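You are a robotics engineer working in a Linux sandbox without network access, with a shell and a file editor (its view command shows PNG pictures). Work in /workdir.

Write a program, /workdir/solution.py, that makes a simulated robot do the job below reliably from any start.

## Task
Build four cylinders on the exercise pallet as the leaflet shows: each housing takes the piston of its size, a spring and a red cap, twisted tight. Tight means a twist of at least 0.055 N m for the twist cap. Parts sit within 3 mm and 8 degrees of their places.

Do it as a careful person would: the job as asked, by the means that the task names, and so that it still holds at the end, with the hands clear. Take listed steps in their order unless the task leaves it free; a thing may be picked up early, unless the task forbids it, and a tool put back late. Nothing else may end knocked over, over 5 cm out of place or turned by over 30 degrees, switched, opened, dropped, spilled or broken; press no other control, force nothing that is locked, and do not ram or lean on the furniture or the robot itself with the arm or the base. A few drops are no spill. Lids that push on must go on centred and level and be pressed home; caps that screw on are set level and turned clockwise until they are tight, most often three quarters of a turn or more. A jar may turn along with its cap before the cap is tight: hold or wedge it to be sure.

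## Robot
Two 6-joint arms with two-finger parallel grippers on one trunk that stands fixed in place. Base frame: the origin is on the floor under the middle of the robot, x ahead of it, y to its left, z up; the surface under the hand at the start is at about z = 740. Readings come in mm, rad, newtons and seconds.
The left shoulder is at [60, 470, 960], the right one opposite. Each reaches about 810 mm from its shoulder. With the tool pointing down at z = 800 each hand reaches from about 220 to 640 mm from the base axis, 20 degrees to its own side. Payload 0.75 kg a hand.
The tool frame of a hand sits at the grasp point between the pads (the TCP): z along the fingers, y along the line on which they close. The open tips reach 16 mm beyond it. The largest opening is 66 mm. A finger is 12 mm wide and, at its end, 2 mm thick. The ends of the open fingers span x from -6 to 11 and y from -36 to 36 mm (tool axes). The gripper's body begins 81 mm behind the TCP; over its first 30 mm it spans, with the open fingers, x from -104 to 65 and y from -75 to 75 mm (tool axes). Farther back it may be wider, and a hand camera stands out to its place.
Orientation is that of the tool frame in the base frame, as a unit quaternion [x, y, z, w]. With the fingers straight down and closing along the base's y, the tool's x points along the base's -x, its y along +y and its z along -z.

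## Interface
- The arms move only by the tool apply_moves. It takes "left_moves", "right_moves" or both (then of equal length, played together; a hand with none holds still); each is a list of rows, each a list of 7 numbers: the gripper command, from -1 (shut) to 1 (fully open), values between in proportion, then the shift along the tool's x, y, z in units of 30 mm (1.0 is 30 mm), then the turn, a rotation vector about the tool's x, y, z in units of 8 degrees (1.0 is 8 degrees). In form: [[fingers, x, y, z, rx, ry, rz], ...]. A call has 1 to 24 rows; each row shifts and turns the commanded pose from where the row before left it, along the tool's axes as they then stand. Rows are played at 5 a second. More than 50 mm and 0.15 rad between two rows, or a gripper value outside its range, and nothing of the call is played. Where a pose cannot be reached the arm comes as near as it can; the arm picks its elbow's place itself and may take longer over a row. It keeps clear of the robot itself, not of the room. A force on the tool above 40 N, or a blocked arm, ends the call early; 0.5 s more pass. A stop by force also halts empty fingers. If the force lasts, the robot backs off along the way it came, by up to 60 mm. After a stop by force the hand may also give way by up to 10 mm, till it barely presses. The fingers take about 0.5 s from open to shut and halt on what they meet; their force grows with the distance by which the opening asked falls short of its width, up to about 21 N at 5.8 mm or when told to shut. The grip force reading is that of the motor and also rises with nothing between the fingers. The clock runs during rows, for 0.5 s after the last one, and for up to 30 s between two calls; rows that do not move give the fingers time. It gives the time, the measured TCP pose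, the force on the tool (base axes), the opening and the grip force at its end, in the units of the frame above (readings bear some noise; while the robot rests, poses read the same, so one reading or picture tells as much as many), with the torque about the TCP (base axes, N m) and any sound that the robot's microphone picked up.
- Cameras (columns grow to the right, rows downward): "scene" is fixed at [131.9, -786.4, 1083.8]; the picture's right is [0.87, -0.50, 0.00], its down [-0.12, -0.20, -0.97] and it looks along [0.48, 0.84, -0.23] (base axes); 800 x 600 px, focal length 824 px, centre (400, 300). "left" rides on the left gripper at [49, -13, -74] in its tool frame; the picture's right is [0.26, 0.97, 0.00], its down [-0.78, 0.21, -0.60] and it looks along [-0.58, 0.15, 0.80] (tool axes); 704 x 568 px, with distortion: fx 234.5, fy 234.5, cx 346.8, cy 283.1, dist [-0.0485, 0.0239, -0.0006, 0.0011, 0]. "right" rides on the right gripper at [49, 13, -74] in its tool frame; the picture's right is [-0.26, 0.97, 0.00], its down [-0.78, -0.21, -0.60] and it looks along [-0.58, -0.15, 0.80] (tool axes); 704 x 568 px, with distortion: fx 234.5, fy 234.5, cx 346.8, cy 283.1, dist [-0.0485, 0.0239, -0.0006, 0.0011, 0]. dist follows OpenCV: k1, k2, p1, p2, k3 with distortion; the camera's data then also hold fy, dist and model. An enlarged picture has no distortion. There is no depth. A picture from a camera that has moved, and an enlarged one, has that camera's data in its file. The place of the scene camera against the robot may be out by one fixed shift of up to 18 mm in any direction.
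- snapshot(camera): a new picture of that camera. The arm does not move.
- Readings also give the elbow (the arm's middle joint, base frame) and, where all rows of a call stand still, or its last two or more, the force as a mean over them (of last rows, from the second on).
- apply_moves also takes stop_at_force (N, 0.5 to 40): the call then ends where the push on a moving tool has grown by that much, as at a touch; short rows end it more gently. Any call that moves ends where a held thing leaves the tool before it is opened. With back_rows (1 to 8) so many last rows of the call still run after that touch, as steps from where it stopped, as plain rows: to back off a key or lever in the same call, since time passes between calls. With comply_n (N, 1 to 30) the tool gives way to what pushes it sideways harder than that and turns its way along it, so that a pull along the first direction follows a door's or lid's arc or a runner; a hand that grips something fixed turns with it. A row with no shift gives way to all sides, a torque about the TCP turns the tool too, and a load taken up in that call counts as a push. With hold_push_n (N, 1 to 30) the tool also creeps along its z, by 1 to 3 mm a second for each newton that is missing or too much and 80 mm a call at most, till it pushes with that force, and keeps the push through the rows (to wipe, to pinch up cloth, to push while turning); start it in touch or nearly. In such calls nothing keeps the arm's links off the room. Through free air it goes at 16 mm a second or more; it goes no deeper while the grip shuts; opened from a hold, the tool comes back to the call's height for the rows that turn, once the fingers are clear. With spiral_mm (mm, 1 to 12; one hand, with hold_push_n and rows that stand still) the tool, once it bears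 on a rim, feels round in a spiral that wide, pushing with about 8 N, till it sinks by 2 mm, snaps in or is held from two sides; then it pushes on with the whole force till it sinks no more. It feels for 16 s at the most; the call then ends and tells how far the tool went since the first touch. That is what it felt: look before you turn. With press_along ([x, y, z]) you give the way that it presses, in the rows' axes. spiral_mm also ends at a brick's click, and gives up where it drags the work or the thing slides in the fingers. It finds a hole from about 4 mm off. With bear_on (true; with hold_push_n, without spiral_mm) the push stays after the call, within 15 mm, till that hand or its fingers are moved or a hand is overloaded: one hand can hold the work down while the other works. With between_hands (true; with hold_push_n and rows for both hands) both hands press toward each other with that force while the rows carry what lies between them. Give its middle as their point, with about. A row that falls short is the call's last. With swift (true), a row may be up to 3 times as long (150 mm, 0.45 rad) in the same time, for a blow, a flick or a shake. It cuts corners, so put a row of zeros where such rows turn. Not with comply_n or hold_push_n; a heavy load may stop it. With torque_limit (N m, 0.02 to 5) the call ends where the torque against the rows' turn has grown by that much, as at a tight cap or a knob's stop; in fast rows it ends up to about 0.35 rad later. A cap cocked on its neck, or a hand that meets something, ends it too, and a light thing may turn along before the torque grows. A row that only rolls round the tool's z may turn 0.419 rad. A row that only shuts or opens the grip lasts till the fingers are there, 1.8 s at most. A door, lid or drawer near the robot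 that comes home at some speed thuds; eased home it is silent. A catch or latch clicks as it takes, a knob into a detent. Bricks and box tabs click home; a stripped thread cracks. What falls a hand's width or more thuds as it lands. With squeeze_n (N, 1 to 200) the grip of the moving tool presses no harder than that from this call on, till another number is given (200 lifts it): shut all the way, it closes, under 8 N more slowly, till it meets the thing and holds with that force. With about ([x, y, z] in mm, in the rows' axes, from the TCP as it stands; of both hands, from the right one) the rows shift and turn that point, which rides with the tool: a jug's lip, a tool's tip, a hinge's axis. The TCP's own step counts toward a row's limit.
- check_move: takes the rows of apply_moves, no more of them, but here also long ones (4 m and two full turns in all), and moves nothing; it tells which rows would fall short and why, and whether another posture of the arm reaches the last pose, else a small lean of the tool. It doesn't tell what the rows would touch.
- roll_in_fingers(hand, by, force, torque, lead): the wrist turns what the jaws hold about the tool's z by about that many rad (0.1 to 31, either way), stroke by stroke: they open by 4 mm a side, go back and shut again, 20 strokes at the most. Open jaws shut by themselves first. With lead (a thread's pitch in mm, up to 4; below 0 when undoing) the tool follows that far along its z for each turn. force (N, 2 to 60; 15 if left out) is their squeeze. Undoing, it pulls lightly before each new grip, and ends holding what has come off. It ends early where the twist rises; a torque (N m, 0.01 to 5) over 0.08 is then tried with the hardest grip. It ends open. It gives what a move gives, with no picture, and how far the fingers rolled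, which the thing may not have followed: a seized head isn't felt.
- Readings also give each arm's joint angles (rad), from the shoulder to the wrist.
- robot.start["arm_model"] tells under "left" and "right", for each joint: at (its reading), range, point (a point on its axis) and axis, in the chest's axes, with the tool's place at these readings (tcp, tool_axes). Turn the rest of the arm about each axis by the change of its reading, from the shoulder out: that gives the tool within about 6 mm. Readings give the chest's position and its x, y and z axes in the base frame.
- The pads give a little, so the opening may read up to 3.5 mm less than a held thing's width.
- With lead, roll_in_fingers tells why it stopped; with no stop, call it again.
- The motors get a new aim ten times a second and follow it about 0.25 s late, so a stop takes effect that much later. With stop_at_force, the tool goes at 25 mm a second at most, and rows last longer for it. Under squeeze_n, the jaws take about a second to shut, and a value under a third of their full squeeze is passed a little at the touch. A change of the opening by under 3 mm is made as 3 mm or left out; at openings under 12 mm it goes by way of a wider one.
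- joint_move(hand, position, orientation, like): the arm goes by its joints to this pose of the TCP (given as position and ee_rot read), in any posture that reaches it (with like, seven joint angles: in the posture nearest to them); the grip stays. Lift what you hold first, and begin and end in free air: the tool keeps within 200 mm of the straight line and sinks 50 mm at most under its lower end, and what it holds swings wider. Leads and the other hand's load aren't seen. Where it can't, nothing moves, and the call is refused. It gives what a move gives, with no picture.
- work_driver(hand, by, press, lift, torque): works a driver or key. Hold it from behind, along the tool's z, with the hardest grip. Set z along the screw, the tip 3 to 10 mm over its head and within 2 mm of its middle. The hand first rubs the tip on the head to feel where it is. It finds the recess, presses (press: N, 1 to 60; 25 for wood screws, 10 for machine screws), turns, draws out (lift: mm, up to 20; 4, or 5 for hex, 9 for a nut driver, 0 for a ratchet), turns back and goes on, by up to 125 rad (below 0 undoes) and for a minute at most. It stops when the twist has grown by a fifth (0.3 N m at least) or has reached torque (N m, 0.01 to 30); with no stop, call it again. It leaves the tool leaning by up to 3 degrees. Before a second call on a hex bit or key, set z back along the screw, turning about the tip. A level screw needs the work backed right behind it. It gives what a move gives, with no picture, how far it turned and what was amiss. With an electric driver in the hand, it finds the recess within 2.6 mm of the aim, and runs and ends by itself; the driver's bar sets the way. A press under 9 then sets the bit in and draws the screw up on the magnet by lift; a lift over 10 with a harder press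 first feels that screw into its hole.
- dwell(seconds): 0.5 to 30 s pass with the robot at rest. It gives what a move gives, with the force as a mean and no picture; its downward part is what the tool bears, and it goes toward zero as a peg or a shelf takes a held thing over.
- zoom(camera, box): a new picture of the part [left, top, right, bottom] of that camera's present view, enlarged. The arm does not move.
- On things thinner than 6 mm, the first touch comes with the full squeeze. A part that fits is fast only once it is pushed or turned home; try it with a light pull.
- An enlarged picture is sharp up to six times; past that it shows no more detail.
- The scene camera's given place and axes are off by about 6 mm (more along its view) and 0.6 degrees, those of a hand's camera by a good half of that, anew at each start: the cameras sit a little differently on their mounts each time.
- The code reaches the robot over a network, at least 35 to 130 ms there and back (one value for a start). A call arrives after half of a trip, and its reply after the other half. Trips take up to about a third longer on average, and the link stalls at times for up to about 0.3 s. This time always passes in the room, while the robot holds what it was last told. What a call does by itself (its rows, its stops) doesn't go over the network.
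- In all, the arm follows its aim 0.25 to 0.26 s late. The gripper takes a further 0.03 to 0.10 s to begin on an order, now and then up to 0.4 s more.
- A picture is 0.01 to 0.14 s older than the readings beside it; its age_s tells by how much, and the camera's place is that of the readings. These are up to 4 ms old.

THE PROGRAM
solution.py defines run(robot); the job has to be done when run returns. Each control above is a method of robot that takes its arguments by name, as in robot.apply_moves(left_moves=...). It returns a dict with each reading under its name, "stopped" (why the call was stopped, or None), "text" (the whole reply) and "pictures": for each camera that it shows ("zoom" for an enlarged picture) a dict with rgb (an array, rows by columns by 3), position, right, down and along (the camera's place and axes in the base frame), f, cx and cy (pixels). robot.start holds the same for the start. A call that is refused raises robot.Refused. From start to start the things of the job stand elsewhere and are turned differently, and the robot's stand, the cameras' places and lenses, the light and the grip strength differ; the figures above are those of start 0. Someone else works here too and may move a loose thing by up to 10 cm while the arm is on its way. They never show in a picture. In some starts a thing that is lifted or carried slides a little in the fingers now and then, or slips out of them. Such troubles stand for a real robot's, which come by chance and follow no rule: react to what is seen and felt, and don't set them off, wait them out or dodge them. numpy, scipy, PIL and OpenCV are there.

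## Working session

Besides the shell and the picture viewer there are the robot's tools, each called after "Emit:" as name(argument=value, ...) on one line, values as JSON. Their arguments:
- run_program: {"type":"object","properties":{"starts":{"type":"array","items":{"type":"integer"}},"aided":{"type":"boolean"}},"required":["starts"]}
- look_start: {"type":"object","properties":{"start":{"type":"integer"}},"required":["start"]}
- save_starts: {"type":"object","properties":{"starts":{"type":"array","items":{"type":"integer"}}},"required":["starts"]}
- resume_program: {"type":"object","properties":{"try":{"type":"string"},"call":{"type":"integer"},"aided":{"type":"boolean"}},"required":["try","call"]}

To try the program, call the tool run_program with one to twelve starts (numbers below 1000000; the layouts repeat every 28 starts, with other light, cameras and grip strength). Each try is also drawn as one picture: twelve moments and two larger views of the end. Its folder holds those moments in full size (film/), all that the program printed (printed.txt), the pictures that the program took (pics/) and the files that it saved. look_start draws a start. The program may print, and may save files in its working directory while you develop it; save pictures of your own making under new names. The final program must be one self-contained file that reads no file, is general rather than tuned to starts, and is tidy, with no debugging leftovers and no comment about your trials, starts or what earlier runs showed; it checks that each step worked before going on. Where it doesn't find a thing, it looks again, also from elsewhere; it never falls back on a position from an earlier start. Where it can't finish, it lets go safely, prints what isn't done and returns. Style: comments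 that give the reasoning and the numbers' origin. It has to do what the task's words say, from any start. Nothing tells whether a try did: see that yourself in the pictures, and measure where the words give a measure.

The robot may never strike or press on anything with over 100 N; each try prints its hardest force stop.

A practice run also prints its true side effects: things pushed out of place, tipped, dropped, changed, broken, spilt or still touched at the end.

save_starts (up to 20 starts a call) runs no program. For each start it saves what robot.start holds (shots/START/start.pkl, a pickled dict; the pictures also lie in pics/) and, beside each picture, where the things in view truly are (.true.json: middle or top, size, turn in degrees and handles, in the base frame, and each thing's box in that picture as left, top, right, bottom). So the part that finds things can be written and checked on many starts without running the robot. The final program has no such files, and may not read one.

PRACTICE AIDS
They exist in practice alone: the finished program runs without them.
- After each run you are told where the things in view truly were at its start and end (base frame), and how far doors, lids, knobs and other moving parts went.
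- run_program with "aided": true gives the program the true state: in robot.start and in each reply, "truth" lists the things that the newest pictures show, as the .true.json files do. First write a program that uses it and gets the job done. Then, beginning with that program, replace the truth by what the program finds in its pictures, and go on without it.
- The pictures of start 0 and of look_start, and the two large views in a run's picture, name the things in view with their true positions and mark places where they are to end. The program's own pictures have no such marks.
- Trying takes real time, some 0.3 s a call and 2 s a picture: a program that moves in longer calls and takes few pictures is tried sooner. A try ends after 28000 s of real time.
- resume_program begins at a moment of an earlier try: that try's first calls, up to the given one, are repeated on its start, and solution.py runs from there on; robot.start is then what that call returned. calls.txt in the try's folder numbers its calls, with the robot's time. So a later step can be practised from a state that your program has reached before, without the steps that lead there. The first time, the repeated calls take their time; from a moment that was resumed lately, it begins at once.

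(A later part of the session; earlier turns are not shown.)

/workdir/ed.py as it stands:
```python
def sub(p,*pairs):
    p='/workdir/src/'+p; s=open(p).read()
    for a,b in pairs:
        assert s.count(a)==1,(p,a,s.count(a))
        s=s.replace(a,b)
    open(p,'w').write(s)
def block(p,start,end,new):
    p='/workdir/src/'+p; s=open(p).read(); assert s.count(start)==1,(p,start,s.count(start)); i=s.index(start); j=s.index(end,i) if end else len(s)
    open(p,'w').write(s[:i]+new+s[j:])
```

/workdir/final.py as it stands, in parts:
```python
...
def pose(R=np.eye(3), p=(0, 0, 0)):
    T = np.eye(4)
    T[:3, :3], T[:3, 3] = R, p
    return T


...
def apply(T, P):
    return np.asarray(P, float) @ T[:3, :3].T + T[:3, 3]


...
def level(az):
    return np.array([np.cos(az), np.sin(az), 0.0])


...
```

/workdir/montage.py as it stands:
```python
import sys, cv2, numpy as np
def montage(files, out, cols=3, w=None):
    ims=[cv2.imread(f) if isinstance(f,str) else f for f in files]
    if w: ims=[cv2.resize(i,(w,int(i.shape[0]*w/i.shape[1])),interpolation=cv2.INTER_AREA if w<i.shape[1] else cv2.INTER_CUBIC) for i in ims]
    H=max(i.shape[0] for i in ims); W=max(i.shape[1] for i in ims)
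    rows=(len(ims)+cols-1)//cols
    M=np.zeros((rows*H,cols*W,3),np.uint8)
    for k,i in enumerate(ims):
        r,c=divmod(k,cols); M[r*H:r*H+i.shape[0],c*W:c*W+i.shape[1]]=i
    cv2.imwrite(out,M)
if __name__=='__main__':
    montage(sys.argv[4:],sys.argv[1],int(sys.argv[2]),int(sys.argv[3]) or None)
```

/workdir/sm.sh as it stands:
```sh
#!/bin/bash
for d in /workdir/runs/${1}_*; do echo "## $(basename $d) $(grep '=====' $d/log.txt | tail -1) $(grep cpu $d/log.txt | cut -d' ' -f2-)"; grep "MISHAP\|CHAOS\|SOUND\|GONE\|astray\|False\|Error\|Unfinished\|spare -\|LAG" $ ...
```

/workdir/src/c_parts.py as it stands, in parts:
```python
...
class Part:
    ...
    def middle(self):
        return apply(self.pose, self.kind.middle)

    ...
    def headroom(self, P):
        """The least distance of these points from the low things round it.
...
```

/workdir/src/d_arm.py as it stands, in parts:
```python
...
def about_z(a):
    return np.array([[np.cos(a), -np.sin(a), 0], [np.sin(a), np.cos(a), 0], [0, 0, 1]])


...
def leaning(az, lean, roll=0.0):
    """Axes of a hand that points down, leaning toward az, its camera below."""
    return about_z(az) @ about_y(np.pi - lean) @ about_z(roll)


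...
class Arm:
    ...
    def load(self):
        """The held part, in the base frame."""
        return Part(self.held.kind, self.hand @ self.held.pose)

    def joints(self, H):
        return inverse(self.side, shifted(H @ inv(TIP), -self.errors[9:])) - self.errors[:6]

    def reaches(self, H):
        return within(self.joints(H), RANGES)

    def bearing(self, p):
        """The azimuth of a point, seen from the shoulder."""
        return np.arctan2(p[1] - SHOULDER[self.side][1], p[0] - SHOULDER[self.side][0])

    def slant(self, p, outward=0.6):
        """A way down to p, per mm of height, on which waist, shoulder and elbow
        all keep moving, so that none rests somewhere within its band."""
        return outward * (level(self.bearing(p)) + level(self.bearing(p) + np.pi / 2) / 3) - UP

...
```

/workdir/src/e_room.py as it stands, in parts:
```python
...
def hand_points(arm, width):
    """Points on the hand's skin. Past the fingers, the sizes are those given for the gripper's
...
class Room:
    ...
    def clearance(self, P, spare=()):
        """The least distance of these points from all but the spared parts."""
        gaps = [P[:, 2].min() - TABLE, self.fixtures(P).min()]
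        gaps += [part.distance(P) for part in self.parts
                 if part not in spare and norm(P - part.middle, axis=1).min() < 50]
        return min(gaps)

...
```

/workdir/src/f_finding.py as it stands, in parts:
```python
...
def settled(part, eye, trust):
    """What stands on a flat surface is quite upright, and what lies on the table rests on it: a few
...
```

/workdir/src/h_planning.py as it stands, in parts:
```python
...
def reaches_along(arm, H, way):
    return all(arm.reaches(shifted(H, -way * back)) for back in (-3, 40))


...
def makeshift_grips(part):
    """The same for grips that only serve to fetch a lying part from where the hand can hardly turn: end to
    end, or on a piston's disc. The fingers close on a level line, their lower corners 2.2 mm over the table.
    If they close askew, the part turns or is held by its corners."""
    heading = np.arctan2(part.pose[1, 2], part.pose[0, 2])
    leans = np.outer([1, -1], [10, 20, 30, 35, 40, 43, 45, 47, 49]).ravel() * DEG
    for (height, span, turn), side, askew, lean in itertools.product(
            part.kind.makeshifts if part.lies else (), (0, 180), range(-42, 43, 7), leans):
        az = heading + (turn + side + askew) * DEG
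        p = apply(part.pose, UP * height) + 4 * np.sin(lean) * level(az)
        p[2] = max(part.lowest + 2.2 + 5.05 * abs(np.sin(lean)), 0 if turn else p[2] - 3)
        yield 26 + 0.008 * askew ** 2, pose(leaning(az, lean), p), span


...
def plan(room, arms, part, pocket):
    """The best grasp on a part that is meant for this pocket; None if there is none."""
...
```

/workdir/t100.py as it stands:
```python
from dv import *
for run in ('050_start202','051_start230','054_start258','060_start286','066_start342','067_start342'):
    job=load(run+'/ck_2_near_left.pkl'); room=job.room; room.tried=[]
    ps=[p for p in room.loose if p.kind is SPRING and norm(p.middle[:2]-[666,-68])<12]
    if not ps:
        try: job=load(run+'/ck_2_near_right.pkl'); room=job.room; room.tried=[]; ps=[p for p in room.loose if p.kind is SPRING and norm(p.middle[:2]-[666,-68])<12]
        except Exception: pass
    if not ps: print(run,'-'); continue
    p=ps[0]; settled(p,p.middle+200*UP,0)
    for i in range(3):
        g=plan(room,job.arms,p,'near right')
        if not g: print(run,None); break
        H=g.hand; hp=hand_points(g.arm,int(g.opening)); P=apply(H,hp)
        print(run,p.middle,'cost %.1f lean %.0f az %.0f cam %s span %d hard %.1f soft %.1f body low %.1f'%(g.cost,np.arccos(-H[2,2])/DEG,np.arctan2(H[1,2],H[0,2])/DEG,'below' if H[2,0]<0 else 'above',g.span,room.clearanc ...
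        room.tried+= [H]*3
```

```bash
cd /workdir && cat src/c_parts.py && cat dv.py && cat devrun.py && python3 t100.py
```

```text
from b_vision import *  # DEV
# ---------------------------------------------------------------- the things
# All sizes are in mm and were measured by fitting outlines to enlarged pictures.

TABLE, BOARD, PLATE, POCKET = 740.0, 748.0, 792.7, 3.85
CLEAR = 0.55  # true fits find a larger share of a part's edges than this, false ones a smaller
POCKETS = {"far left": (56, 34.1), "far right": (56, -34.1), "near left": (-56, 34.1), "near right": (-56, -34.1)}


class Pallet:
    """The top plate, seen from its middle: pockets, centre hole, outline, label."""
    freedom, colour = 6, None

    def __init__(self):
        E = [ring(2.75, 0, 1, step=0.7)]
        for c in POCKETS.values():
            E += [ring(21.75, 0, -1, c, 4), ring(20.7, 0, 1, c)]
        L, W, cut = 83.1, 57.2, 11
        C = [(L, W - cut, 0), (L - cut, W, 0), (cut - L, W, 0), (-L, W - cut, 0)]
        C += [(-x, -y, 0) for x, y, _ in C]
        E += [stroke(a, b, step=2.5) for a, b in zip(C, C[1:] + C[:1])]
        C = np.array([(-22.65, -57.1, 0), (28, -57.1, 0), (28, -41.1, 0), (-22.65, -41.1, 0)])
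        E += [stroke(a, b, np.cross(UP, unit(b - a))) for a, b in zip(C, np.roll(C, -1, 0))]
        self.top = np.concatenate(E)
        self.floors = [(ring(20.6, -POCKET, 0, c), c) for c in POCKETS.values()]

    def edges(self, eye):
        E = [self.top]
        for F, c in self.floors:
            d = eye - F[:, :3]
            E.append(F[norm(F[:, :2] - d[:, :2] * F[:, 2:3] / d[:, 2:] - c, axis=1) < 20.2])
        return np.concatenate(E)


@dataclass(eq=False)
class Kind:
    name: str
    shape: object
    hull: list  # cylinders (r, z0, z1) that enclose it
    tilts: tuple  # the ways it can rest: (degrees, number of directions), the last one on its side
    spot: float  # the radius of the patch of colour that it makes from above
    grain: float  # the step in which it is sought in a picture
    grip: float  # the height on its axis at which the fingertips take it
    past: float  # how far they reach past the axis
    width: float  # what lies between them then
    short: float  # how far short of its place it comes down
    dip: float  # the angle by which it is tipped then: its far edge low, or below 0 its near edge
    # Heights of its foot over the pocket's floor:
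    mouth: float  # as it begins to go in
    safe: float  # from which it may be let go
    goal: float  # to which the fingers take it
    seat: float  # when it is home
    hover: float = 1.6  # how far over the mouth it is lined up; more if the piston's rod stands in its way
    beyond: float = 1.5  # how far past its place it is led while it rests on the mouth
    firm: float = 1.5  # the push, in mm of the hand's lag, at which it goes no further
    aside: float = 0.0  # how far a leaning hand keeps its lower corners back, for a thin part
    squeeze: float = 200
    odds: float = 1.0  # what a fit of its underside is worth: a bare disc fits anything round, many rings only themselves
    rights: int = 18  # the tilt in degrees from which it still falls onto its foot
    makeshifts: tuple = ()  # other grips on it as it lies: (height on its axis, width, degrees from crosswise)

    def __post_init__(self):
        self.middle = UP * self.shape.height / 2
        self.skin = np.concatenate([ring(r, z, step=6)[:, :3] for r, z0, z1 in self.hull for z in (z0, z1)])
        self.body = np.concatenate([ring(0.8 * r, z, step=r / 3)[:, :3] for r, z0, z1 in self.hull for z in np.arange(z0 + 1, z1, 3)])
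        self.bulk = Convex(self.skin + 1.5 * unit(self.skin - self.middle))


def housing(colour, bore):
    shape = Turned(colour, [(17.35, 20, 0.65, 24.15), (17.35, 19.4, 0, 25), (bore, 12.3, 0, 24), (0, 20, 0.65, 4)],
                   [(20, 0.65, 0), (20, 24.15, 0), (19.4, 25, 0), (17.35, 25, 1), (12.3, 24, -1), (bore, 24, 1)],
                   [(20, 0.65, 24.15)], 1.5)
    return Kind(colour + " housing", shape, [(20, 0, 25)], ((0, 1), (180, 1), (20, 8), (90, 12)), spot=18, grain=1.0,
                grip=15, past=2, width=40, short=2.8, dip=4 * DEG, mouth=POCKET, safe=2.95, goal=1.4, seat=0, odds=0.74)


def piston(colour, r, dip):
    shape = Turned(colour, [(0, r, 0.5, 3.95), (0, 4.27, 0, 23.8), (0, 3.7, 0, 24.4)],
                   [(r, 0.5, 0), (r, 3.95, 0), (4.27, 23.8, 0), (3.7, 24.4, 0), (1.9, 24.4, 1), (4.27, 3.95, 0)],
                   [(r, 0.5, 3.95), (4.27, 3.95, 23.8)], 0.9)
    lying = 90 + np.arctan((r - 4.27) / 19.85) / DEG  # on the rim of its disc and the end of its rod
    return Kind(colour + " piston", shape, [(r, 0, 4), (4.3, 4, 24.4)], ((0, 1), (27, 10), (lying, 30)), spot=6, grain=0.7,
                grip=17, past=2, width=8.5, short=2.8, dip=dip * DEG, mouth=24, safe=19, goal=14.5, seat=2.95,
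                makeshifts=((2.2, 2 * r, 0), (12.2, 25, 90)))


PALLET = Pallet()
GREEN, YELLOW, SILVER = housing("green", 10.8), housing("yellow", 10.8), housing("silver", 8.5)
BLUE, BRASS = piston("blue", 9.75, 7), piston("brass", 7.8, 4)  # the brass one has less play, and wedges if tipped far
ROD_ENDS = {kind: Turned(kind.shape.colour, [(0, 4.27, 0, 23.8), (0, 3.7, 0, 24.4)],
                         [(4.27, 23.8, 0), (3.7, 24.4, 0), (1.9, 24.4, 1)], [(4.27, 22, 23.8)], 0.4) for kind in (BLUE, BRASS)}
SPRING = Kind("black spring", Coil(), [(7, 0, 17.45)], ((0, 1), (90, 19)), spot=6, grain=0.5,
              grip=11.5, past=2, width=14, short=0.8, dip=-8 * DEG, mouth=26.4, safe=23.8, goal=20.5, seat=6.4,
              hover=2.4, beyond=0.8, squeeze=8, makeshifts=((8.7, 18, 0), (8.7, 19, 90)))
CAP = Kind("red cap", Turned("red", [(4.9, 20, 4.4, 7.2), (5.2, 19.2, 4.4, 8), (13.2, 14.6, -0.3, 7.2), (4.9, 7.5, 2.2, 7.2)],
                             [(20, 4.4, 0), (20, 7.2, 0), (4.9, 7.4, 1), (14.6, -0.3, 0), (13.2, -0.3, 0), (7.5, 2.2, 0)],
                             [(20, 4.4, 7.2)], 1.5),
           [(15, 0, 4.4), (20, 4.4, 8)], ((0, 1), (180, 1), (18, 6)), spot=18, grain=1.0,
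           grip=3.7, past=0, width=40, short=2.8, dip=2 * DEG, mouth=25.4, safe=24.7, goal=22.6, seat=21.95,
           hover=2.9, beyond=1, firm=2.2, aside=5, odds=1.35, rights=84)
KINDS = GREEN, YELLOW, SILVER, CAP, BLUE, BRASS, SPRING  # the large ones first

# What the leaflet shows in each pocket, in the order of its steps. The far
# pockets come first, so that no hand has to reach over a part just set in.
LEAFLET = {"far left": (SILVER, BRASS, SPRING, CAP), "far right": (YELLOW, BLUE, SPRING, CAP),
           "near left": (GREEN, BLUE, SPRING, CAP), "near right": (GREEN, BLUE, SPRING, CAP)}


def tipped(T, mid, tilts):
    """T, tipped about its point mid by each (degrees, number of directions)."""
    return [turned(T, rot(T[:3, :3] @ level(2 * np.pi * k / n) * t * DEG), apply(T, mid))
            for t, n in tilts for k in range(n)]


def end_for_end(kind, T):
    return T @ pose(np.diag([-1, 1, -1]), 2 * kind.middle)


def outside(flat, height):
    """The distance from a prism, given those from its wall and from its ends."""
    return np.hypot(np.maximum(flat, 0), np.maximum(height, 0)) + np.minimum(np.maximum(flat, height), 0)


class Part:
    def __init__(self, kind, T):
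        self.kind, self.pose = kind, T
        self.gaps = None  # mm by mm round it, the distance from the board and the hoses

    @property
    def middle(self):
        return apply(self.pose, self.kind.middle)

    @property
    def lowest(self):
        return apply(self.pose, self.kind.skin)[:, 2].min()

    @property
    def lies(self):
        return abs(self.pose[2, 2]) < 0.5

    @property
    def flipped(self):
        return self.pose[2, 2] < -0.7 and self.kind is not SPRING

    def distance(self, P):
        Q = apply(inv(self.pose), P)
        r = np.hypot(Q[:, 0], Q[:, 1])
        return np.min([outside(r - R, np.maximum(z0 - Q[:, 2], Q[:, 2] - z1)) for R, z0, z1 in self.kind.hull])

    def headroom(self, P):
        """The least distance of these points from the low things round it.
        Off its map there may be a plug, 10 mm high, anywhere."""
        if self.gaps is None:
            return np.inf
        cell = np.round(P[:, :2] - self.middle[:2]).astype(int) + len(self.gaps) // 2
        mapped = ((cell >= 0) & (cell < len(self.gaps))).all(1)
        flat = np.where(mapped, self.gaps[tuple(np.where(mapped, cell.T, 0))], -30)
        return outside(flat, P[:, 2] - np.where(mapped, BOARD, TABLE + 10)).min()
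from devrun import *
from montage import montage
def overlay(v,S,T,size=560,mask=False,label=''):
    s,T2=v.refine(S,T,(2,)); P,uv,n,miss,w=v.last
    c=(uv.min(0)+uv.max(0))/2; h=max(np.ptp(uv,axis=0).max()*.62,50); k=size/(2*h)
    M=np.array([[k,0,size/2-k*c[0]],[0,k,size/2-k*c[1]]])
    rgb=(255*(v.rgb/255.)**.7).astype(np.uint8)
    if mask and S.colour: rgb=np.where(v.beside(S.colour)[...,None]>0,rgb,rgb//2+np.array([0,50,60],np.uint8))
    im=cv2.warpAffine(rgb[:,:,::-1].copy(),M,(size,size),flags=cv2.INTER_CUBIC)
    for u,ww in zip(uv,w): cv2.circle(im,tuple(np.round(M@[*u,1]).astype(int)),2,(0,int(255*ww),int(255*(1-ww))),-1)
    cv2.putText(im,'%s %.2f n%d'%(label,s,len(w)),(5,18),0,.55,(255,255,255),2)
    return im
# dev harness
import sys; sys.path.insert(0,'/workdir/src')
import pickle,os,glob,json,time,traceback
import a_base
from i_job import *
import c_parts
TIMES=[]
SHAPES={**{k.name:k.shape for k in KINDS},**{k.name+' bulk':k.bulk for k in KINDS},'pallet':PALLET,'blue end':ROD_ENDS[BLUE],'brass end':ROD_ENDS[BRASS]}
a_base.NAMES.update({id(S):n for n,S in SHAPES.items()})
KIND={k.name:k for k in KINDS}
def loadview(path):
    d=np.load(path); covers,items,extra=pickle.loads(d['rest'].tobytes())
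    v=View(dict(rgb=cv2.imdecode(d['png'],1),f=float(d['f']),cx=d['centre'][0]+.5,cy=d['centre'][1]+.5),d['camera'],d['table'])
    v.covers=[(SHAPES[n] if isinstance(n,str) else Fingers(n),T) for n,T in covers]
    return v,items,extra
class Counted:
    def __init__(s,robot,n=0): s.__dict__.update(r=robot,n=n,start=robot.start,Refused=robot.Refused)
    def __getattr__(s,name):
        if name.startswith('__'): raise AttributeError(name)
        def f(**k):
            if s.n>LIMIT[0]: raise Stop()
            s.n+=1; t=time.time(); r=getattr(s.r,name)(**k); rows=len(k.get('left_moves',k.get('right_moves',[])))
            TIMES.append((name,rows,time.time()-t,len(r.get('pictures',{}))))
            if r.get('stopped'): note('STOPPED',r['stopped'])
            if 'truth' in r and name=='zoom': TRUTH[0]=r['truth']
            if r.get('sound'): note('SOUND',r['sound'])
            return r
        return f
    def __getstate__(s): return {'n':s.n}
    def __setstate__(s,d): s.__dict__.update(d)
TRUTH=[None]
_note=a_base.note
def true_line(near):
    T=TRUTH[0]
    if T is None: return ''
    things=T['things'] if isinstance(T,dict) else T
    D={t['name'].split()[-1]:t for t in things if norm(np.array(t['centre'][:2])-near[:2])<30}
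    s=' '.join(f"{k}{np.array(t['centre'][:2],int)} t{t['tilt']} z{np.array(t['foot_top_z'],int)}" for k,t in D.items() if k in('cap','housing'))
    return s+(' yaw %d REL %d'%(D['housing']['yaw'],(D['cap']['yaw']-D['housing']['yaw'])%360) if 'cap' in D and 'housing' in D else '')
_look=Arm.look
def look(arm,point=None,half=None):
    v=_look(arm,point,half)
    if point is not None and TRUTH[0] is not None and 800<point[2]<830:
        s=true_line(np.array(point))
        if 'REL' in s: note('      TRUE',s)
    return v
Arm.look=look
class Stop(BaseException): pass
class Pk(pickle.Pickler):
    def persistent_id(s,o): return o.name if isinstance(o,Kind) else None
class Un(pickle.Unpickler):
    def find_class(s,m,n): return super().find_class('i_job' if n=='Part' else m,n)
    def persistent_load(s,n): return [k for k in KINDS if k.name==n][0]
STOP=[None]; LIMIT=[10**6]; BUDGET=[170]; T0=time.time()
def checkpoint(job,name):
    rb=job.arms[0].robot
    for a in job.arms: a.reply={k:v for k,v in a.reply.items() if k!='pictures'}
    with open(f"ck_{name.replace(' ','_')}.pkl",'wb') as f: Pk(f).dump(job)
    note('=====',name,'t',int(job.arm.reply['time_s']),'real',int(time.time()-T0))
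    LIMIT[0]=rb.n+BUDGET[0]
    if STOP[0] and name.startswith(STOP[0]): raise Stop()
Job.checkpoint=checkpoint
def load(path):
    return Un(open(path if path.startswith('/') else '/workdir/runs/'+path,'rb')).load()
def start_no(): return int(os.getcwd().split('start')[-1].split('_')[0])
def main(robot,resume=None,stop=None,work=None):
    STOP[0]=stop
    if resume:
        job=load(resume); rb=job.arms[0].robot; rb.__dict__.update(r=robot,start=robot.start,Refused=robot.Refused)
    else:
        rb=Counted(robot); job=Job(rb)
    a_base.ROBOT[0]=rb
    try:
        (work or Job.work)(job); job.leave(); job.report(); print('DONE')
    except Stop: print('stop')
    except Exception:
        e=traceback.format_exc(); note(e); print(e[-200:])
    for n in {t[0] for t in TIMES}: note(n,len([t for t in TIMES if t[0]==n]),'rows',sum(t[1] for t in TIMES if t[0]==n),'time',sum(t[2] for t in TIMES if t[0]==n))
    note('cpu',time.process_time())
    print('calls',rb.n,'real',int(time.time()-T0))
# ---- chaos: drop the held part somewhere on its way, to practise the recovery
CHAOS={'p':0,'left':0,'kinds':None,'rng':None}
_play=Arm.play
def play(arm,aims,**o):
    C=CHAOS
    if arm.held and C['left']>0 and len(aims)>6 and (C['kinds'] is None or arm.held.kind.name.split()[-1] in C['kinds']) and C['rng'].random()<C['p']:
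        C['left']-=1; k=int(C['rng'].integers(4,len(aims)))
        _play(arm,aims[:k],**o); op=arm.opening
        note('CHAOS drop',arm.held.kind.name,arm.load.middle)
        arm.opening=min(66,arm.span+10); _play(arm,[arm.aim]*3); arm.opening=op; _play(arm,[arm.aim]*4)
        arm.reply['stopped']='chaos: the held thing left the tool'
        raise Mishap(arm.reply['stopped'])
    return _play(arm,aims,**o)
Arm.play=play
def chaos(p,left,kinds=None,seed=0):
    CHAOS.update(p=p,left=left,kinds=kinds,rng=np.random.default_rng(start_no()+seed)); BUDGET[0]=300
050_start202 None
051_start230 -
054_start258 -
060_start286 -
066_start342 -
067_start342 [662.1 -67.7 746.8] cost 46.1 lean 49 az 22 cam below span 19 hard 1.2 soft 1.9 body low 752.0
067_start342 [662.1 -67.7 746.8] cost 61.1 lean 49 az 22 cam below span 19 hard 1.2 soft 1.9 body low 752.0
067_start342 [662.1 -67.7 746.8] cost 76.1 lean 49 az 22 cam below span 19 hard 1.2 soft 1.9 body low 752.0
```

```bash
cd /workdir; ls runs/067_start342 runs/067_start342/film | head -60
```

```text
runs/067_start342:
calls.txt
ck_0_far_left.pkl
ck_0_far_right.pkl
ck_0_near_left.pkl
ck_0_near_right.pkl
ck_1_far_left.pkl
ck_1_far_right.pkl
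ck_1_near_left.pkl
ck_1_near_right.pkl
ck_2_far_left.pkl
ck_2_far_right.pkl
ck_2_near_left.pkl
ck_2_near_right.pkl
film
film.png
log.txt
pics
printed.txt
solution.py
x0037_scan.jpg
x0037_scan.npz
x0038_rec.jpg
x0038_rec.npz
x0039_rec.jpg
x0039_rec.npz
x0040_rec.jpg
x0040_rec.npz
x0042_scan.jpg
x0042_scan.npz
x0043_rec.jpg
x0043_rec.npz
x0044_rec.jpg
x0044_rec.npz
x0045_rec.jpg
x0045_rec.npz
x0047_watch.jpg
x0047_watch.npz
x0050_watch.jpg
x0050_watch.npz
x0054_held.jpg
x0054_held.npz
x0061_held.jpg
x0061_held.npz
x0064_seated.jpg
x0064_seated.npz
x0066_scan.jpg
x0066_scan.npz
x0068_scan.jpg
x0068_scan.npz
x0069_rec.jpg
x0069_rec.npz
x0071_scan.jpg
x0071_scan.npz
x0072_rec.jpg
x0072_rec.npz
x0073_rec.jpg
x0073_rec.npz
x0075_scan.jpg
x0075_scan.npz
```

```bash
cd /workdir && ./sm.sh 067 2>/dev/null | head -5; grep -n "===== 2" runs/067_start342/log.txt; awk '/===== 2 near right/,0' runs/067_start342/log.txt | cut -c1-170 | head -70; ls runs/067_start342/*scan*.jpg | tail -12
```

```text
## 067_start320 #730 ===== end t 1083 real 1149 cpu 128.37
6.73 4|9.75 4|6.20 3|9.26 3|
## 067_start341 #779 ===== end t 1164 real 1168 cpu 123.27
#45   recognise silver housing 0.37 [704.6 234.4 766.9] tilt 85.40 low 745.95 out False
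#361   down [ 3.1  0.1 26.9] spare -3.03 tilt [-8.1 -0.3]
286:#368 ===== 2 far left t 579 real 580
324:#419 ===== 2 far right t 663 real 649
360:#467 ===== 2 near left t 746 real 712
407:#524 ===== 2 near right t 836 real 805
#524 ===== 2 near right t 836 real 805
#524   travel right [ 618.5 -112.6  897.8] lift 0 rows 10 q [ 0.6  0.8  0.9 -0.1  0.9 -0. ]
#527   recognise black spring 0.90 [663.6 -67.2 744.4] tilt 90.56 low 737.49 out True
#527  grasp right cost 52.06 lean 47.00 pitch 110.08 way [ 0.2  0.2 -1. ] span 19 open 35
#527   travel right [625.  -82.8 785.9] lift 0 rows 35 q [ 0.7  0.9  1.2 -0.9  0.3 -2.2]
#530   watch black spring 0.86 moved [ 0.2  1.  -1. ] tilt 90.58 low 738.94
#533     home [ 4.1 -0.6 12.1]
#534     home [ 5.8 -0.8 15.4]
#535   watch black spring 0.82 moved [-0.4 -0.3 -0.4] tilt 90.61 low 738.53
#535 MISHAP the hand did not get to the black spring
#537   travel right [ 618.3 -112.5  897.8] lift 0 rows 35 q [ 0.6  0.8  0.9 -0.1  0.9 -0. ]
#541   recognise black spring 0.90 [663.7 -67.7 744.5] tilt 90.75 low 737.51 out True
#541  grasp right cost 56.66 lean 47.00 pitch 110.08 way [ 0.2  0.2 -1. ] span 19 open 35
#541   travel right [625.  -83.4 785.9] lift 0 rows 35 q [ 0.7  0.9  1.2 -0.9  0.3 -2.2]
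#544   watch black spring 0.86 moved [ 0.1  1.6 -0.8] tilt 90.47 low 739.15
#547     home [1.2 0.6 5.3]
#548     home [ 2.5 -1.4  7.4]
#549     home [ 3.9 -1.9  9.4]
#550   watch black spring 0.80 moved [-0.3 -0.5 -0.4] tilt 90.60 low 738.85
#550 MISHAP the hand did not get to the black spring
#552   travel right [ 618.3 -112.5  897.8] lift 0 rows 34 q [ 0.6  0.8  0.9 -0.1  0.9 -0. ]
#556   recognise black spring 0.90 [664.  -67.4 744.8] tilt 90.60 low 737.81 out True
#556  grasp right cost 63.55 lean 47.00 pitch 110.08 way [-0. -0. -1.] span 19 open 30
#556   travel right [625.5 -82.9 785.9] lift 0 rows 35 q [ 0.7  0.9  1.2 -0.9  0.3 -2.2]
#559   watch black spring 0.86 moved [-0.3  1.2 -1.1] tilt 90.51 low 738.90
#562     home [ 2.5 -0.4  6.8]
#563     home [ 4.7 -0.4  9.3]
#564   watch black spring 0.79 moved [-0.3 -0.5  0.1] tilt 90.51 low 739.09
#564 MISHAP the hand did not get to the black spring
#566   travel right [ 618.4 -112.5  897.8] lift 0 rows 34 q [ 0.6  0.8  0.9 -0.1  0.9 -0. ]
#570   recognise black spring 0.90 [663.9 -67.5 744.4] tilt 90.70 low 737.51 out True
#570  grasp right cost 67.74 lean 47.00 pitch 110.08 way [ 0.2  0.2 -1. ] span 19 open 35
#570   travel right [625.2 -83.  785.9] lift 0 rows 35 q [ 0.7  0.9  1.2 -0.9  0.3 -2.2]
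#573   watch black spring 0.85 moved [-0.1  1.5 -1. ] tilt 90.54 low 738.93
#576     home [ 3.1 -0.2  7.2]
#577     home [ 2.3 -1.9  9. ]
#578   watch black spring 0.80 moved [-0.4 -0.6  0. ] tilt 90.56 low 738.97
#578 MISHAP the hand did not get to the black spring
#580   travel right [ 618.3 -112.5  897.8] lift 0 rows 35 q [ 0.6  0.8  0.9 -0.1  0.9 -0. ]
#584   recognise black spring 0.90 [663.8 -67.1 744.6] tilt 90.65 low 737.69 out True
#584  grasp right cost 74.00 lean 47.00 pitch 110.08 way [-0. -0. -1.] span 19 open 35
#584   travel right [625.3 -82.7 785.9] lift 0 rows 35 q [ 0.7  0.9  1.2 -0.9  0.3 -2.2]
#587   watch black spring 0.86 moved [-0.   0.6 -1. ] tilt 90.62 low 738.95
#590     home [ 2.  -0.2  7.3]
#591     home [ 3.6 -0.4  9.7]
#592   watch black spring 0.80 moved [-0.6 -0.1  0.1] tilt 90.57 low 739.05
#592 MISHAP the hand did not get to the black spring
#594   travel right [ 618.2 -112.5  897.8] lift 0 rows 34 q [ 0.6  0.8  0.9 -0.1  0.9 -0. ]
#598   recognise black spring 0.89 [663.7 -67.4 744.4] tilt 90.67 low 737.47 out True
#598  grasp right cost 78.57 lean 47.00 pitch 110.08 way [ 0.2  0.2 -1. ] span 19 open 30
#598   travel right [625.  -83.  785.9] lift 0 rows 35 q [ 0.7  0.9  1.2 -0.9  0.3 -2.2]
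#601   watch black spring 0.85 moved [ 0.2  1.3 -1.1] tilt 90.50 low 738.79
#604     home [1.7 0.2 6.7]
#605     home [3.  0.1 8.2]
#606   watch black spring 0.79 moved [-0.2 -0.3 -0.2] tilt 90.57 low 738.77
#606 MISHAP the hand did not get to the black spring
#608   travel right [ 618.4 -112.4  897.8] lift 0 rows 35 q [ 0.6  0.8  0.9 -0.1  0.9 -0. ]
#612   recognise red cap 0.78 [ 627.8 -117.2  764.2] tilt 14.13 low 756.66 out True
#613   recognise black spring 0.90 [663.9 -67.6 744.5] tilt 90.71 low 737.59 out True
#613 MISHAP no way to grasp the black spring
#614   travel right [ 618.8 -113.3  897.8] lift 0 rows 2 q [ 0.6  0.8  0.9 -0.1  0.9 -0. ]
#617   recognise red cap 0.82 [ 622.4 -186.5  763.3] tilt 0.98 low 759.04 out True
#618   recognise black spring 0.91 [663.5 -67.9 744.6] tilt 90.72 low 737.61 out True
#618 MISHAP no way to grasp the black spring
#619   travel right [ 618.5 -113.6  897.8] lift 0 rows 2 q [ 0.6  0.8  0.9 -0.1  0.9 -0. ]
#622   recognise black spring 0.90 [664.1 -67.8 744.7] tilt 90.66 low 737.74 out True
#622 MISHAP no way to grasp the black spring
#623   travel right [ 619.1 -113.5  897.8] lift 0 rows 2 q [ 0.6  0.8  0.9 -0.1  0.9 -0. ]
#626   recognise black spring 0.90 [663.8 -67.3 744.4] tilt 90.53 low 737.47 out True
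#626 MISHAP no way to grasp the black spring
runs/067_start342/x0649_scan.jpg
runs/067_start342/x0653_scan.jpg
runs/067_start342/x0657_scan.jpg
runs/067_start342/x0661_scan.jpg
runs/067_start342/x0665_scan.jpg
runs/067_start342/x0669_scan.jpg
runs/067_start342/x0673_scan.jpg
runs/067_start342/x0677_scan.jpg
runs/067_start342/x0681_scan.jpg
runs/067_start342/x0685_scan.jpg
runs/067_start342/x0689_scan.jpg
runs/067_start342/x0693_scan.jpg
```

Emit:
look_start(start=342)

```text
time_s: 0.0
left_position: [361.2, 321.3, 1021.6]
left_ee_rot: [0.001, 1.0, 0.003, -0.005]
left_force: [0.5, -0.6, -0.8]
left_ft_torque: [0.0, -0.04, -0.01]
left_width: 66.0
left_gripper_force: 0.0
left_joint angles: [0.459, -0.061, 0.0, 1.772, 0.002, 1.443, 0.457]
left_elbow: [96.9, 452.0, 1262.9]
right_position: [347.9, -56.5, 977.5]
right_ee_rot: [-0.002, 1.0, -0.007, -0.004]
right_force: [0.1, 0.5, -0.9]
right_ft_torque: [0.03, 0.01, 0.0]
right_width: 66.0
right_gripper_force: 0.1
right_joint angles: [0.963, 0.548, 0.0, 1.049, 0.0, 1.562, 0.958]
right_elbow: [178.0, -300.0, 1184.8]
chest position: [0.2, -0.2, 960.2]
chest axes: [[1.0, 0.0, 0.0], [0.0, 1.0, 0.0], [0.0, 0.0, 1.0]]
pictures: runs/070_start342/pics/000_scene.png, runs/070_start342/pics/000_right.png, runs/070_start342/pics/000_left.png
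```

View /workdir/runs/070_start342/pics/000_scene.png

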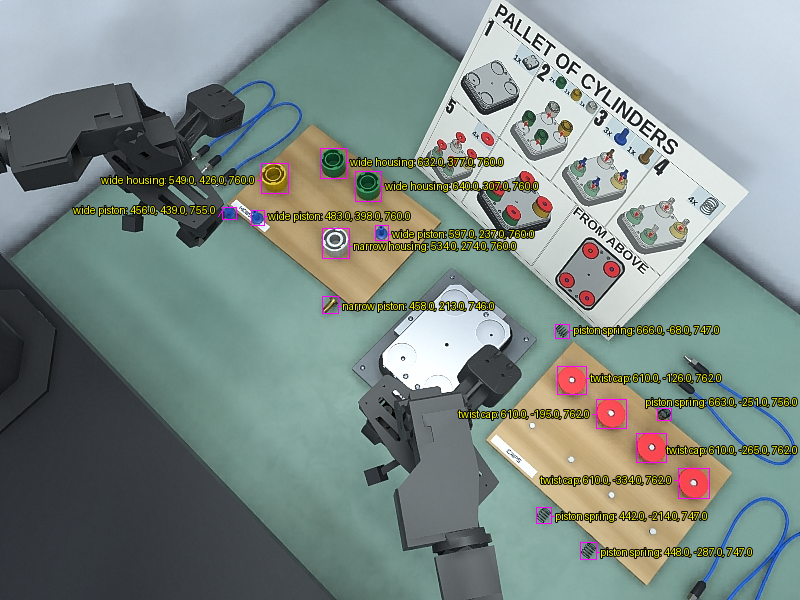

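```bash
cd /workdir && ls runs/067_start342/x052[4-9]* ; python3 - <<'E'
import cv2,glob
f=sorted(glob.glob('/workdir/runs/067_start342/x052[4-7]_scan.jpg'))[0]
im=cv2.imread(f); print(f,im.shape)
cv2.imwrite('/workdir/v/m.png',cv2.resize(im,None,fx=1.5,fy=1.5,interpolation=cv2.INTER_CUBIC))
E
```

```text
runs/067_start342/x0524_seated.jpg
runs/067_start342/x0524_seated.npz
runs/067_start342/x0526_scan.jpg
runs/067_start342/x0526_scan.npz
runs/067_start342/x0527_rec.jpg
runs/067_start342/x0527_rec.npz
/workdir/runs/067_start342/x0526_scan.jpg (568, 704, 3)
```

View /workdir/v/m.png

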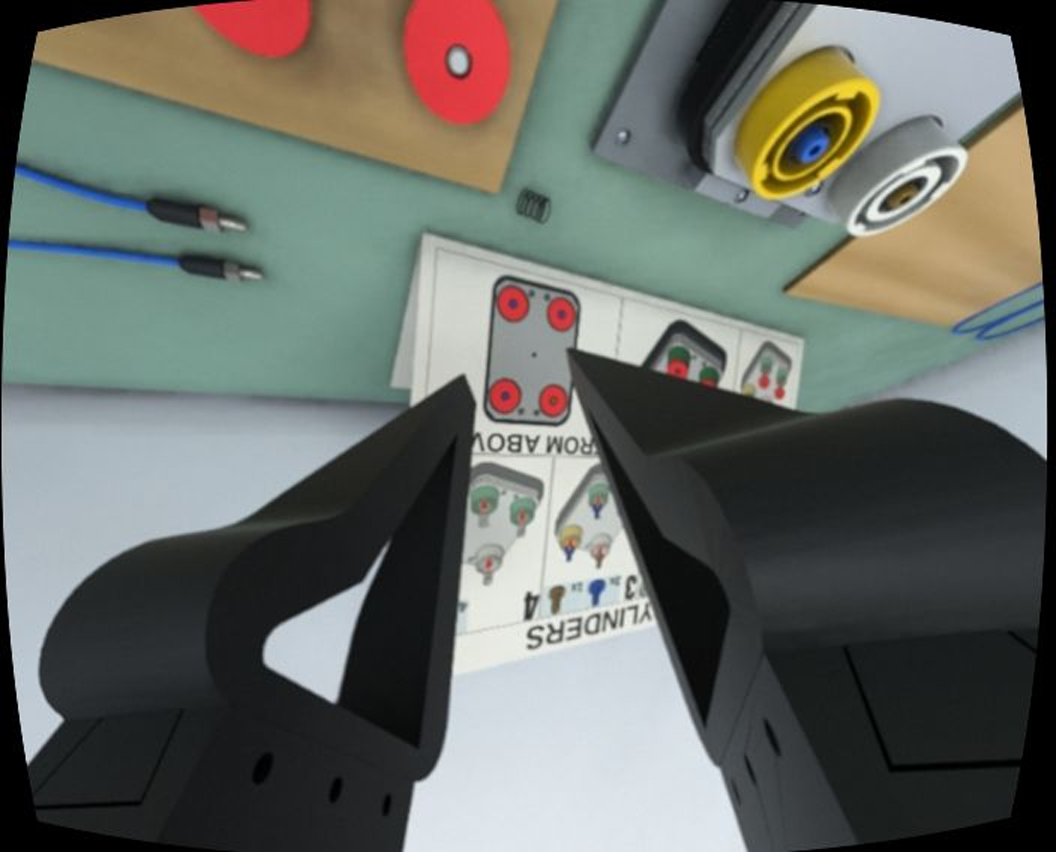

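```bash
cd /workdir && cat > t101.py <<'E'
from dv import *
import sys
for run,ck in (('067_start342','2_near_right'),('050_start202','2_near_left')):
    job=load(run+f'/ck_{ck}.pkl'); room=job.room; room.tried=[]
    ps=[p for p in room.loose if p.kind is SPRING and norm(p.middle[:2]-[666,-68])<12]
    p=ps[0]; settled(p,p.middle+200*UP,0); arm=job.arms[1]
    print(run,p.middle,'heading',np.arctan2(p.pose[1,2],p.pose[0,2])/DEG,'bearing',arm.bearing(p.middle)/DEG,'errors',arm.errors[:6]/DEG,arm.errors[9:])
    print([(q.kind.name,q.middle.round()) for q in room.loose if norm(q.middle-p.middle)<160])
    for sgn in (1,-1):
      print('camera','below' if sgn>0 else 'above')
      print('     '+' '.join('%9d'%l for l in range(34,52,2)))
      for az in range(4,64,5):
        row=[]
        for lean in range(34,52,2):
            L=sgn*lean*DEG; a=(az+(0 if sgn>0 else 180))*DEG
            q=p.middle+4*np.sin(L)*level(a); q[2]=p.lowest+2.2+5.05*abs(np.sin(L))
            H=pose(leaning(a,L),q)
            if not arm.reaches(H): row.append('        .'); continue
            P=apply(H,hand_points(arm,28))
            r='R' if not reaches_along(arm,H,arm.slant(q)) else ' '
            row.append('%s%4.0f/%3.0f'%(r,room.clearance(P[120:],[p]),P[120:,2].min()-740))
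        print('%4d '%az+' '.join(row))
E
python3 t101.py
```

```text
067_start342 [662.1 -67.7 746.8] heading 83.553777906393 bearing 33.74613365652815 errors [-1.4 -0.2  0.3  3.7  1.   0.2] [ 0.1 -0.2  0. ]
[('red cap', array([ 607., -126.,  761.])), ('red cap', array([ 607., -196.,  762.])), ('black spring', array([662., -68., 747.]))]
camera below
            34        36        38        40        42        44        46        48        50
   4         .         .         .         .         .         .         .         .         .
   9         .         .         .         .         .         .         .         .         .
  14         .         .         .         .         .         .         .         .         .
  19         .         .         .         .         .         .         .         . R  -2/ 10
  24         .         .         .         .         .         . R   4/ 17     5/ 14 R   6/ 10
  29         .         .         .         .         .         . R   1/ 17 R  -1/ 14         .
  34         .         .         .         .         . R   2/ 20     1/ 17 R  -2/ 14         .
  39         .         .         .         .         .         . R   0/ 17 R  -2/ 14         .
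  44         .         .         .         .         .         . R   0/ 17    -2/ 14    -1/ 10
  49         .         .         .         .         .         .         .         . R  -1/ 10
  54         .         .         .         .         .         .         .         .         .
  59         .         .         .         .         .         .         .         .         .
camera above
            34        36        38        40        42        44        46        48        50
   4         .         .         .         .         .         .         .         .         .
   9         .         .         .         .         .         .         .         .         .
  14         .         .         .         .         .         .         .         .         .
  19         .         .         .         .         .         .         . R  -2/  1 R  -5/ -5
  24         .         .         .         .         .         . R   5/  7     1/  1 R  -5/ -5
  29         .         .         .         .         .         .         .         .         .
  34         .         .         .         .         .         .         .         .         .
  39         .         .         .         .         .         .         .         .         .
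  44         .         .         .         .         .         . R   7/  7     1/  1 R  -5/ -5
  49         .         .         .         .         .         .         . R   0/  1 R  -5/ -5
  54         .         .         .         .         .         .         .         .         .
  59         .         .         .         .         .         .         .         .         .Traceback (most recent call last):
  File "/workdir/t101.py", line 6, in <module>
    p=ps[0]; settled(p,p.middle+200*UP,0); arm=job.arms[1]
      ~~^^^
IndexError: list index out of range
```

```bash
cd /workdir && cp -r src src_bak_070 && python3 - <<'E'
from ed import *
sub('src/h_planning.py',
("""    leans = np.outer([1, -1], [10, 20, 30, 35, 40, 43, 45, 47, 49]).ravel() * DEG
""","""    leans = np.outer([1, -1], [10, 20, 30, 35, 38, 40, *range(42, 50)]).ravel() * DEG  # at the edge of the reach, few will do
"""),
("range(-42, 43, 7), leans","range(-42, 43, 3), leans"))
E
cat > t100.py <<'E'
from dv import *
import time
for run in ('050_start202','051_start230','054_start258','060_start286','066_start342','067_start342'):
    job=load(run+'/ck_2_near_left.pkl'); room=job.room; room.tried=[]
    ref=load('067_start342/ck_2_near_right.pkl')
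    p=[p for p in ref.room.loose if p.kind is SPRING and norm(p.middle[:2]-[666,-68])<12][0]
    settled(p,p.middle+200*UP,0)
    # the same scene, as this start's calibration would have it
    D=room.pallet@inv(ref.room.pallet); D[2]=[0,0,1,0]; 
    T=pose(about_z(np.arctan2(D[1,0],D[0,0])),[*D[:2,3],0])
    room.loose=ref.room.loose
    for q in room.loose: q.pose=T@q.pose
    for i in range(2):
        t=time.time(); g=plan(room,job.arms,p,'near right'); t=time.time()-t
        if not g: print(run,p.middle,None); break
        H=g.hand; hp=hand_points(g.arm,int(g.opening)); P=apply(H,hp)
        print(run,p.middle,'cost %.1f lean %.0f az %.0f cam %s span %d body %.1f fingers %.1f soft %.1f body low %.1f'%(g.cost,np.arccos(-H[2,2])/DEG,np.arctan2(H[1,2],H[0,2])/DEG,'below' if H[2,0]<0 else 'above',g.span,room.clearance(P[120:],[p]),room.clearance(P[:120],[p]),p.headroom(P),P[120:,2].min()),g.way,g.arm.joints(H).round(2).tolist(),'%.1fs'%t)
        room.tried+= [H]*3
E
python3 t100.py
```

```text
050_start202 [661.6 -68.  746.8] cost 45.1 lean 45 az 28 cam below span 19 body 2.4 fingers 2.2 soft 2.9 body low 758.5 [ 0.2  0.2 -1. ] [0.64, 1.19, 0.78, -0.28, 0.38, 0.28] 0.6s
050_start202 [661.6 -68.  746.8] cost 60.1 lean 45 az 28 cam below span 19 body 2.4 fingers 2.2 soft 2.9 body low 758.5 [ 0.2  0.2 -1. ] [0.64, 1.19, 0.78, -0.28, 0.38, 0.28] 0.6s
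051_start230 [662.1 -68.2 746.8] cost 45.1 lean 45 az 28 cam below span 19 body 2.4 fingers 2.2 soft 2.9 body low 758.5 [ 0.2  0.2 -1. ] [0.64, 1.19, 0.78, -0.28, 0.38, 0.28] 0.6s
051_start230 [662.1 -68.2 746.8] cost 60.1 lean 45 az 28 cam below span 19 body 2.4 fingers 2.2 soft 2.9 body low 758.5 [ 0.2  0.2 -1. ] [0.64, 1.19, 0.78, -0.28, 0.38, 0.28] 0.6s
054_start258 [661.5 -67.3 746.8] cost 45.1 lean 45 az 29 cam below span 19 body 2.4 fingers 2.2 soft 2.9 body low 758.5 [ 0.2  0.2 -1. ] [0.64, 1.19, 0.78, -0.28, 0.38, 0.28] 0.6s
054_start258 [661.5 -67.3 746.8] cost 60.1 lean 45 az 29 cam below span 19 body 2.4 fingers 2.2 soft 2.9 body low 758.5 [ 0.2  0.2 -1. ] [0.64, 1.19, 0.78, -0.28, 0.38, 0.28] 0.6s
060_start286 [662.2 -68.1 746.8] cost 45.6 lean 49 az 21 cam below span 19 body 1.2 fingers 2.2 soft 1.9 body low 752.0 [ 0.4  0.5 -1. ] [0.67, 1.18, 0.84, -0.7, 0.33, 0.79] 0.6s
060_start286 [662.2 -68.1 746.8] cost 60.6 lean 49 az 21 cam below span 19 body 1.2 fingers 2.2 soft 1.9 body low 752.0 [ 0.4  0.5 -1. ] [0.67, 1.18, 0.84, -0.7, 0.33, 0.79] 0.6s
066_start342 [662.4 -67.4 746.8] None
067_start342 [662.1 -67.7 746.8] cost 46.1 lean 49 az 22 cam below span 19 body 1.2 fingers 2.2 soft 1.9 body low 752.0 [ 0.2  0.2 -1. ] [0.67, 1.18, 0.83, -0.7, 0.33, 0.78] 0.5s
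067_start342 [662.1 -67.7 746.8] cost 61.1 lean 49 az 22 cam below span 19 body 1.2 fingers 2.2 soft 1.9 body low 752.0 [ 0.2  0.2 -1. ] [0.67, 1.18, 0.83, -0.7, 0.33, 0.78] 0.5sTraceback (most recent call last):
  File "<stdin>", line 2, in <module>
  File "/workdir/ed.py", line 2, in sub
    p='/workdir/src/'+p; s=open(p).read()
                           ~~~~^^^
FileNotFoundError: [Errno 2] No such file or directory: '/workdir/src/src/h_planning.py'
```

```bash
cd /workdir && python3 - <<'E'
from ed import *
sub('h_planning.py',
("""    leans = np.outer([1, -1], [10, 20, 30, 35, 40, 43, 45, 47, 49]).ravel() * DEG
""","""    leans = np.outer([1, -1], [10, 20, 30, 35, 38, 40, *range(42, 50)]).ravel() * DEG  # at the edge of the reach, few will do
"""),
("range(-42, 43, 7), leans","range(-42, 43, 3), leans"))
E
python3 t100.py
```

```text
050_start202 [661.6 -68.  746.8] cost 43.2 lean 48 az 23 cam below span 19 body 3.8 fingers 2.2 soft 2.1 body low 753.6 [ 0.4  0.5 -1. ] [0.66, 1.18, 0.83, -0.58, 0.33, 0.65] 1.4s
050_start202 [661.6 -68.  746.8] cost 50.4 lean 45 az 23 cam above span 19 body 3.8 fingers 2.2 soft -0.7 body low 749.3 [-0. -0. -1.] [0.66, 1.19, 0.79, -0.47, 0.4, -2.61] 1.1s
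051_start230 [662.1 -68.2 746.8] cost 43.2 lean 48 az 23 cam below span 19 body 3.6 fingers 2.2 soft 2.1 body low 753.6 [ 0.4  0.5 -1. ] [0.66, 1.18, 0.83, -0.58, 0.33, 0.64] 1.4s
051_start230 [662.1 -68.2 746.8] cost 50.3 lean 45 az 23 cam above span 19 body 3.7 fingers 2.2 soft -0.7 body low 749.3 [-0. -0. -1.] [0.66, 1.19, 0.79, -0.47, 0.4, -2.61] 1.1s
054_start258 [661.5 -67.3 746.8] cost 43.2 lean 48 az 24 cam below span 19 body 3.1 fingers 2.2 soft 2.1 body low 753.6 [ 0.4  0.5 -1. ] [0.66, 1.18, 0.83, -0.58, 0.33, 0.64] 1.4s
054_start258 [661.5 -67.3 746.8] cost 50.4 lean 45 az 24 cam above span 19 body 3.2 fingers 2.2 soft -0.7 body low 749.3 [-0. -0. -1.] [0.66, 1.19, 0.79, -0.47, 0.4, -2.61] 1.1s
060_start286 [662.2 -68.1 746.8] cost 43.5 lean 48 az 23 cam below span 19 body 4.0 fingers 2.2 soft 2.1 body low 753.6 [ 0.4  0.5 -1. ] [0.66, 1.18, 0.83, -0.58, 0.33, 0.64] 1.3s
060_start286 [662.2 -68.1 746.8] cost 50.6 lean 45 az 23 cam above span 19 body 4.1 fingers 2.2 soft -0.7 body low 749.3 [-0. -0. -1.] [0.66, 1.19, 0.79, -0.47, 0.4, -2.61] 1.0s
066_start342 [662.4 -67.4 746.8] cost 43.8 lean 49 az 24 cam below span 19 body 4.2 fingers 2.2 soft 1.9 body low 752.0 [ 0.4  0.5 -1. ] [0.66, 1.18, 0.85, -0.63, 0.31, 0.69] 1.2s
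066_start342 [662.4 -67.4 746.8] cost 53.8 lean 46 az 24 cam above span 19 body 4.3 fingers 2.2 soft -3.5 body low 746.5 [ 0.2  0.2 -1. ] [0.66, 1.19, 0.81, -0.5, 0.37, -2.58] 1.0s
067_start342 [662.1 -67.7 746.8] cost 43.6 lean 48 az 24 cam below span 19 body 4.0 fingers 2.2 soft 2.1 body low 753.6 [ 0.4  0.5 -1. ] [0.66, 1.18, 0.83, -0.57, 0.33, 0.63] 1.2s
067_start342 [662.1 -67.7 746.8] cost 53.7 lean 46 az 24 cam above span 19 body 4.7 fingers 2.2 soft -3.5 body low 746.5 [ 0.2  0.2 -1. ] [0.66, 1.19, 0.81, -0.51, 0.37, -2.58] 1.0s
```

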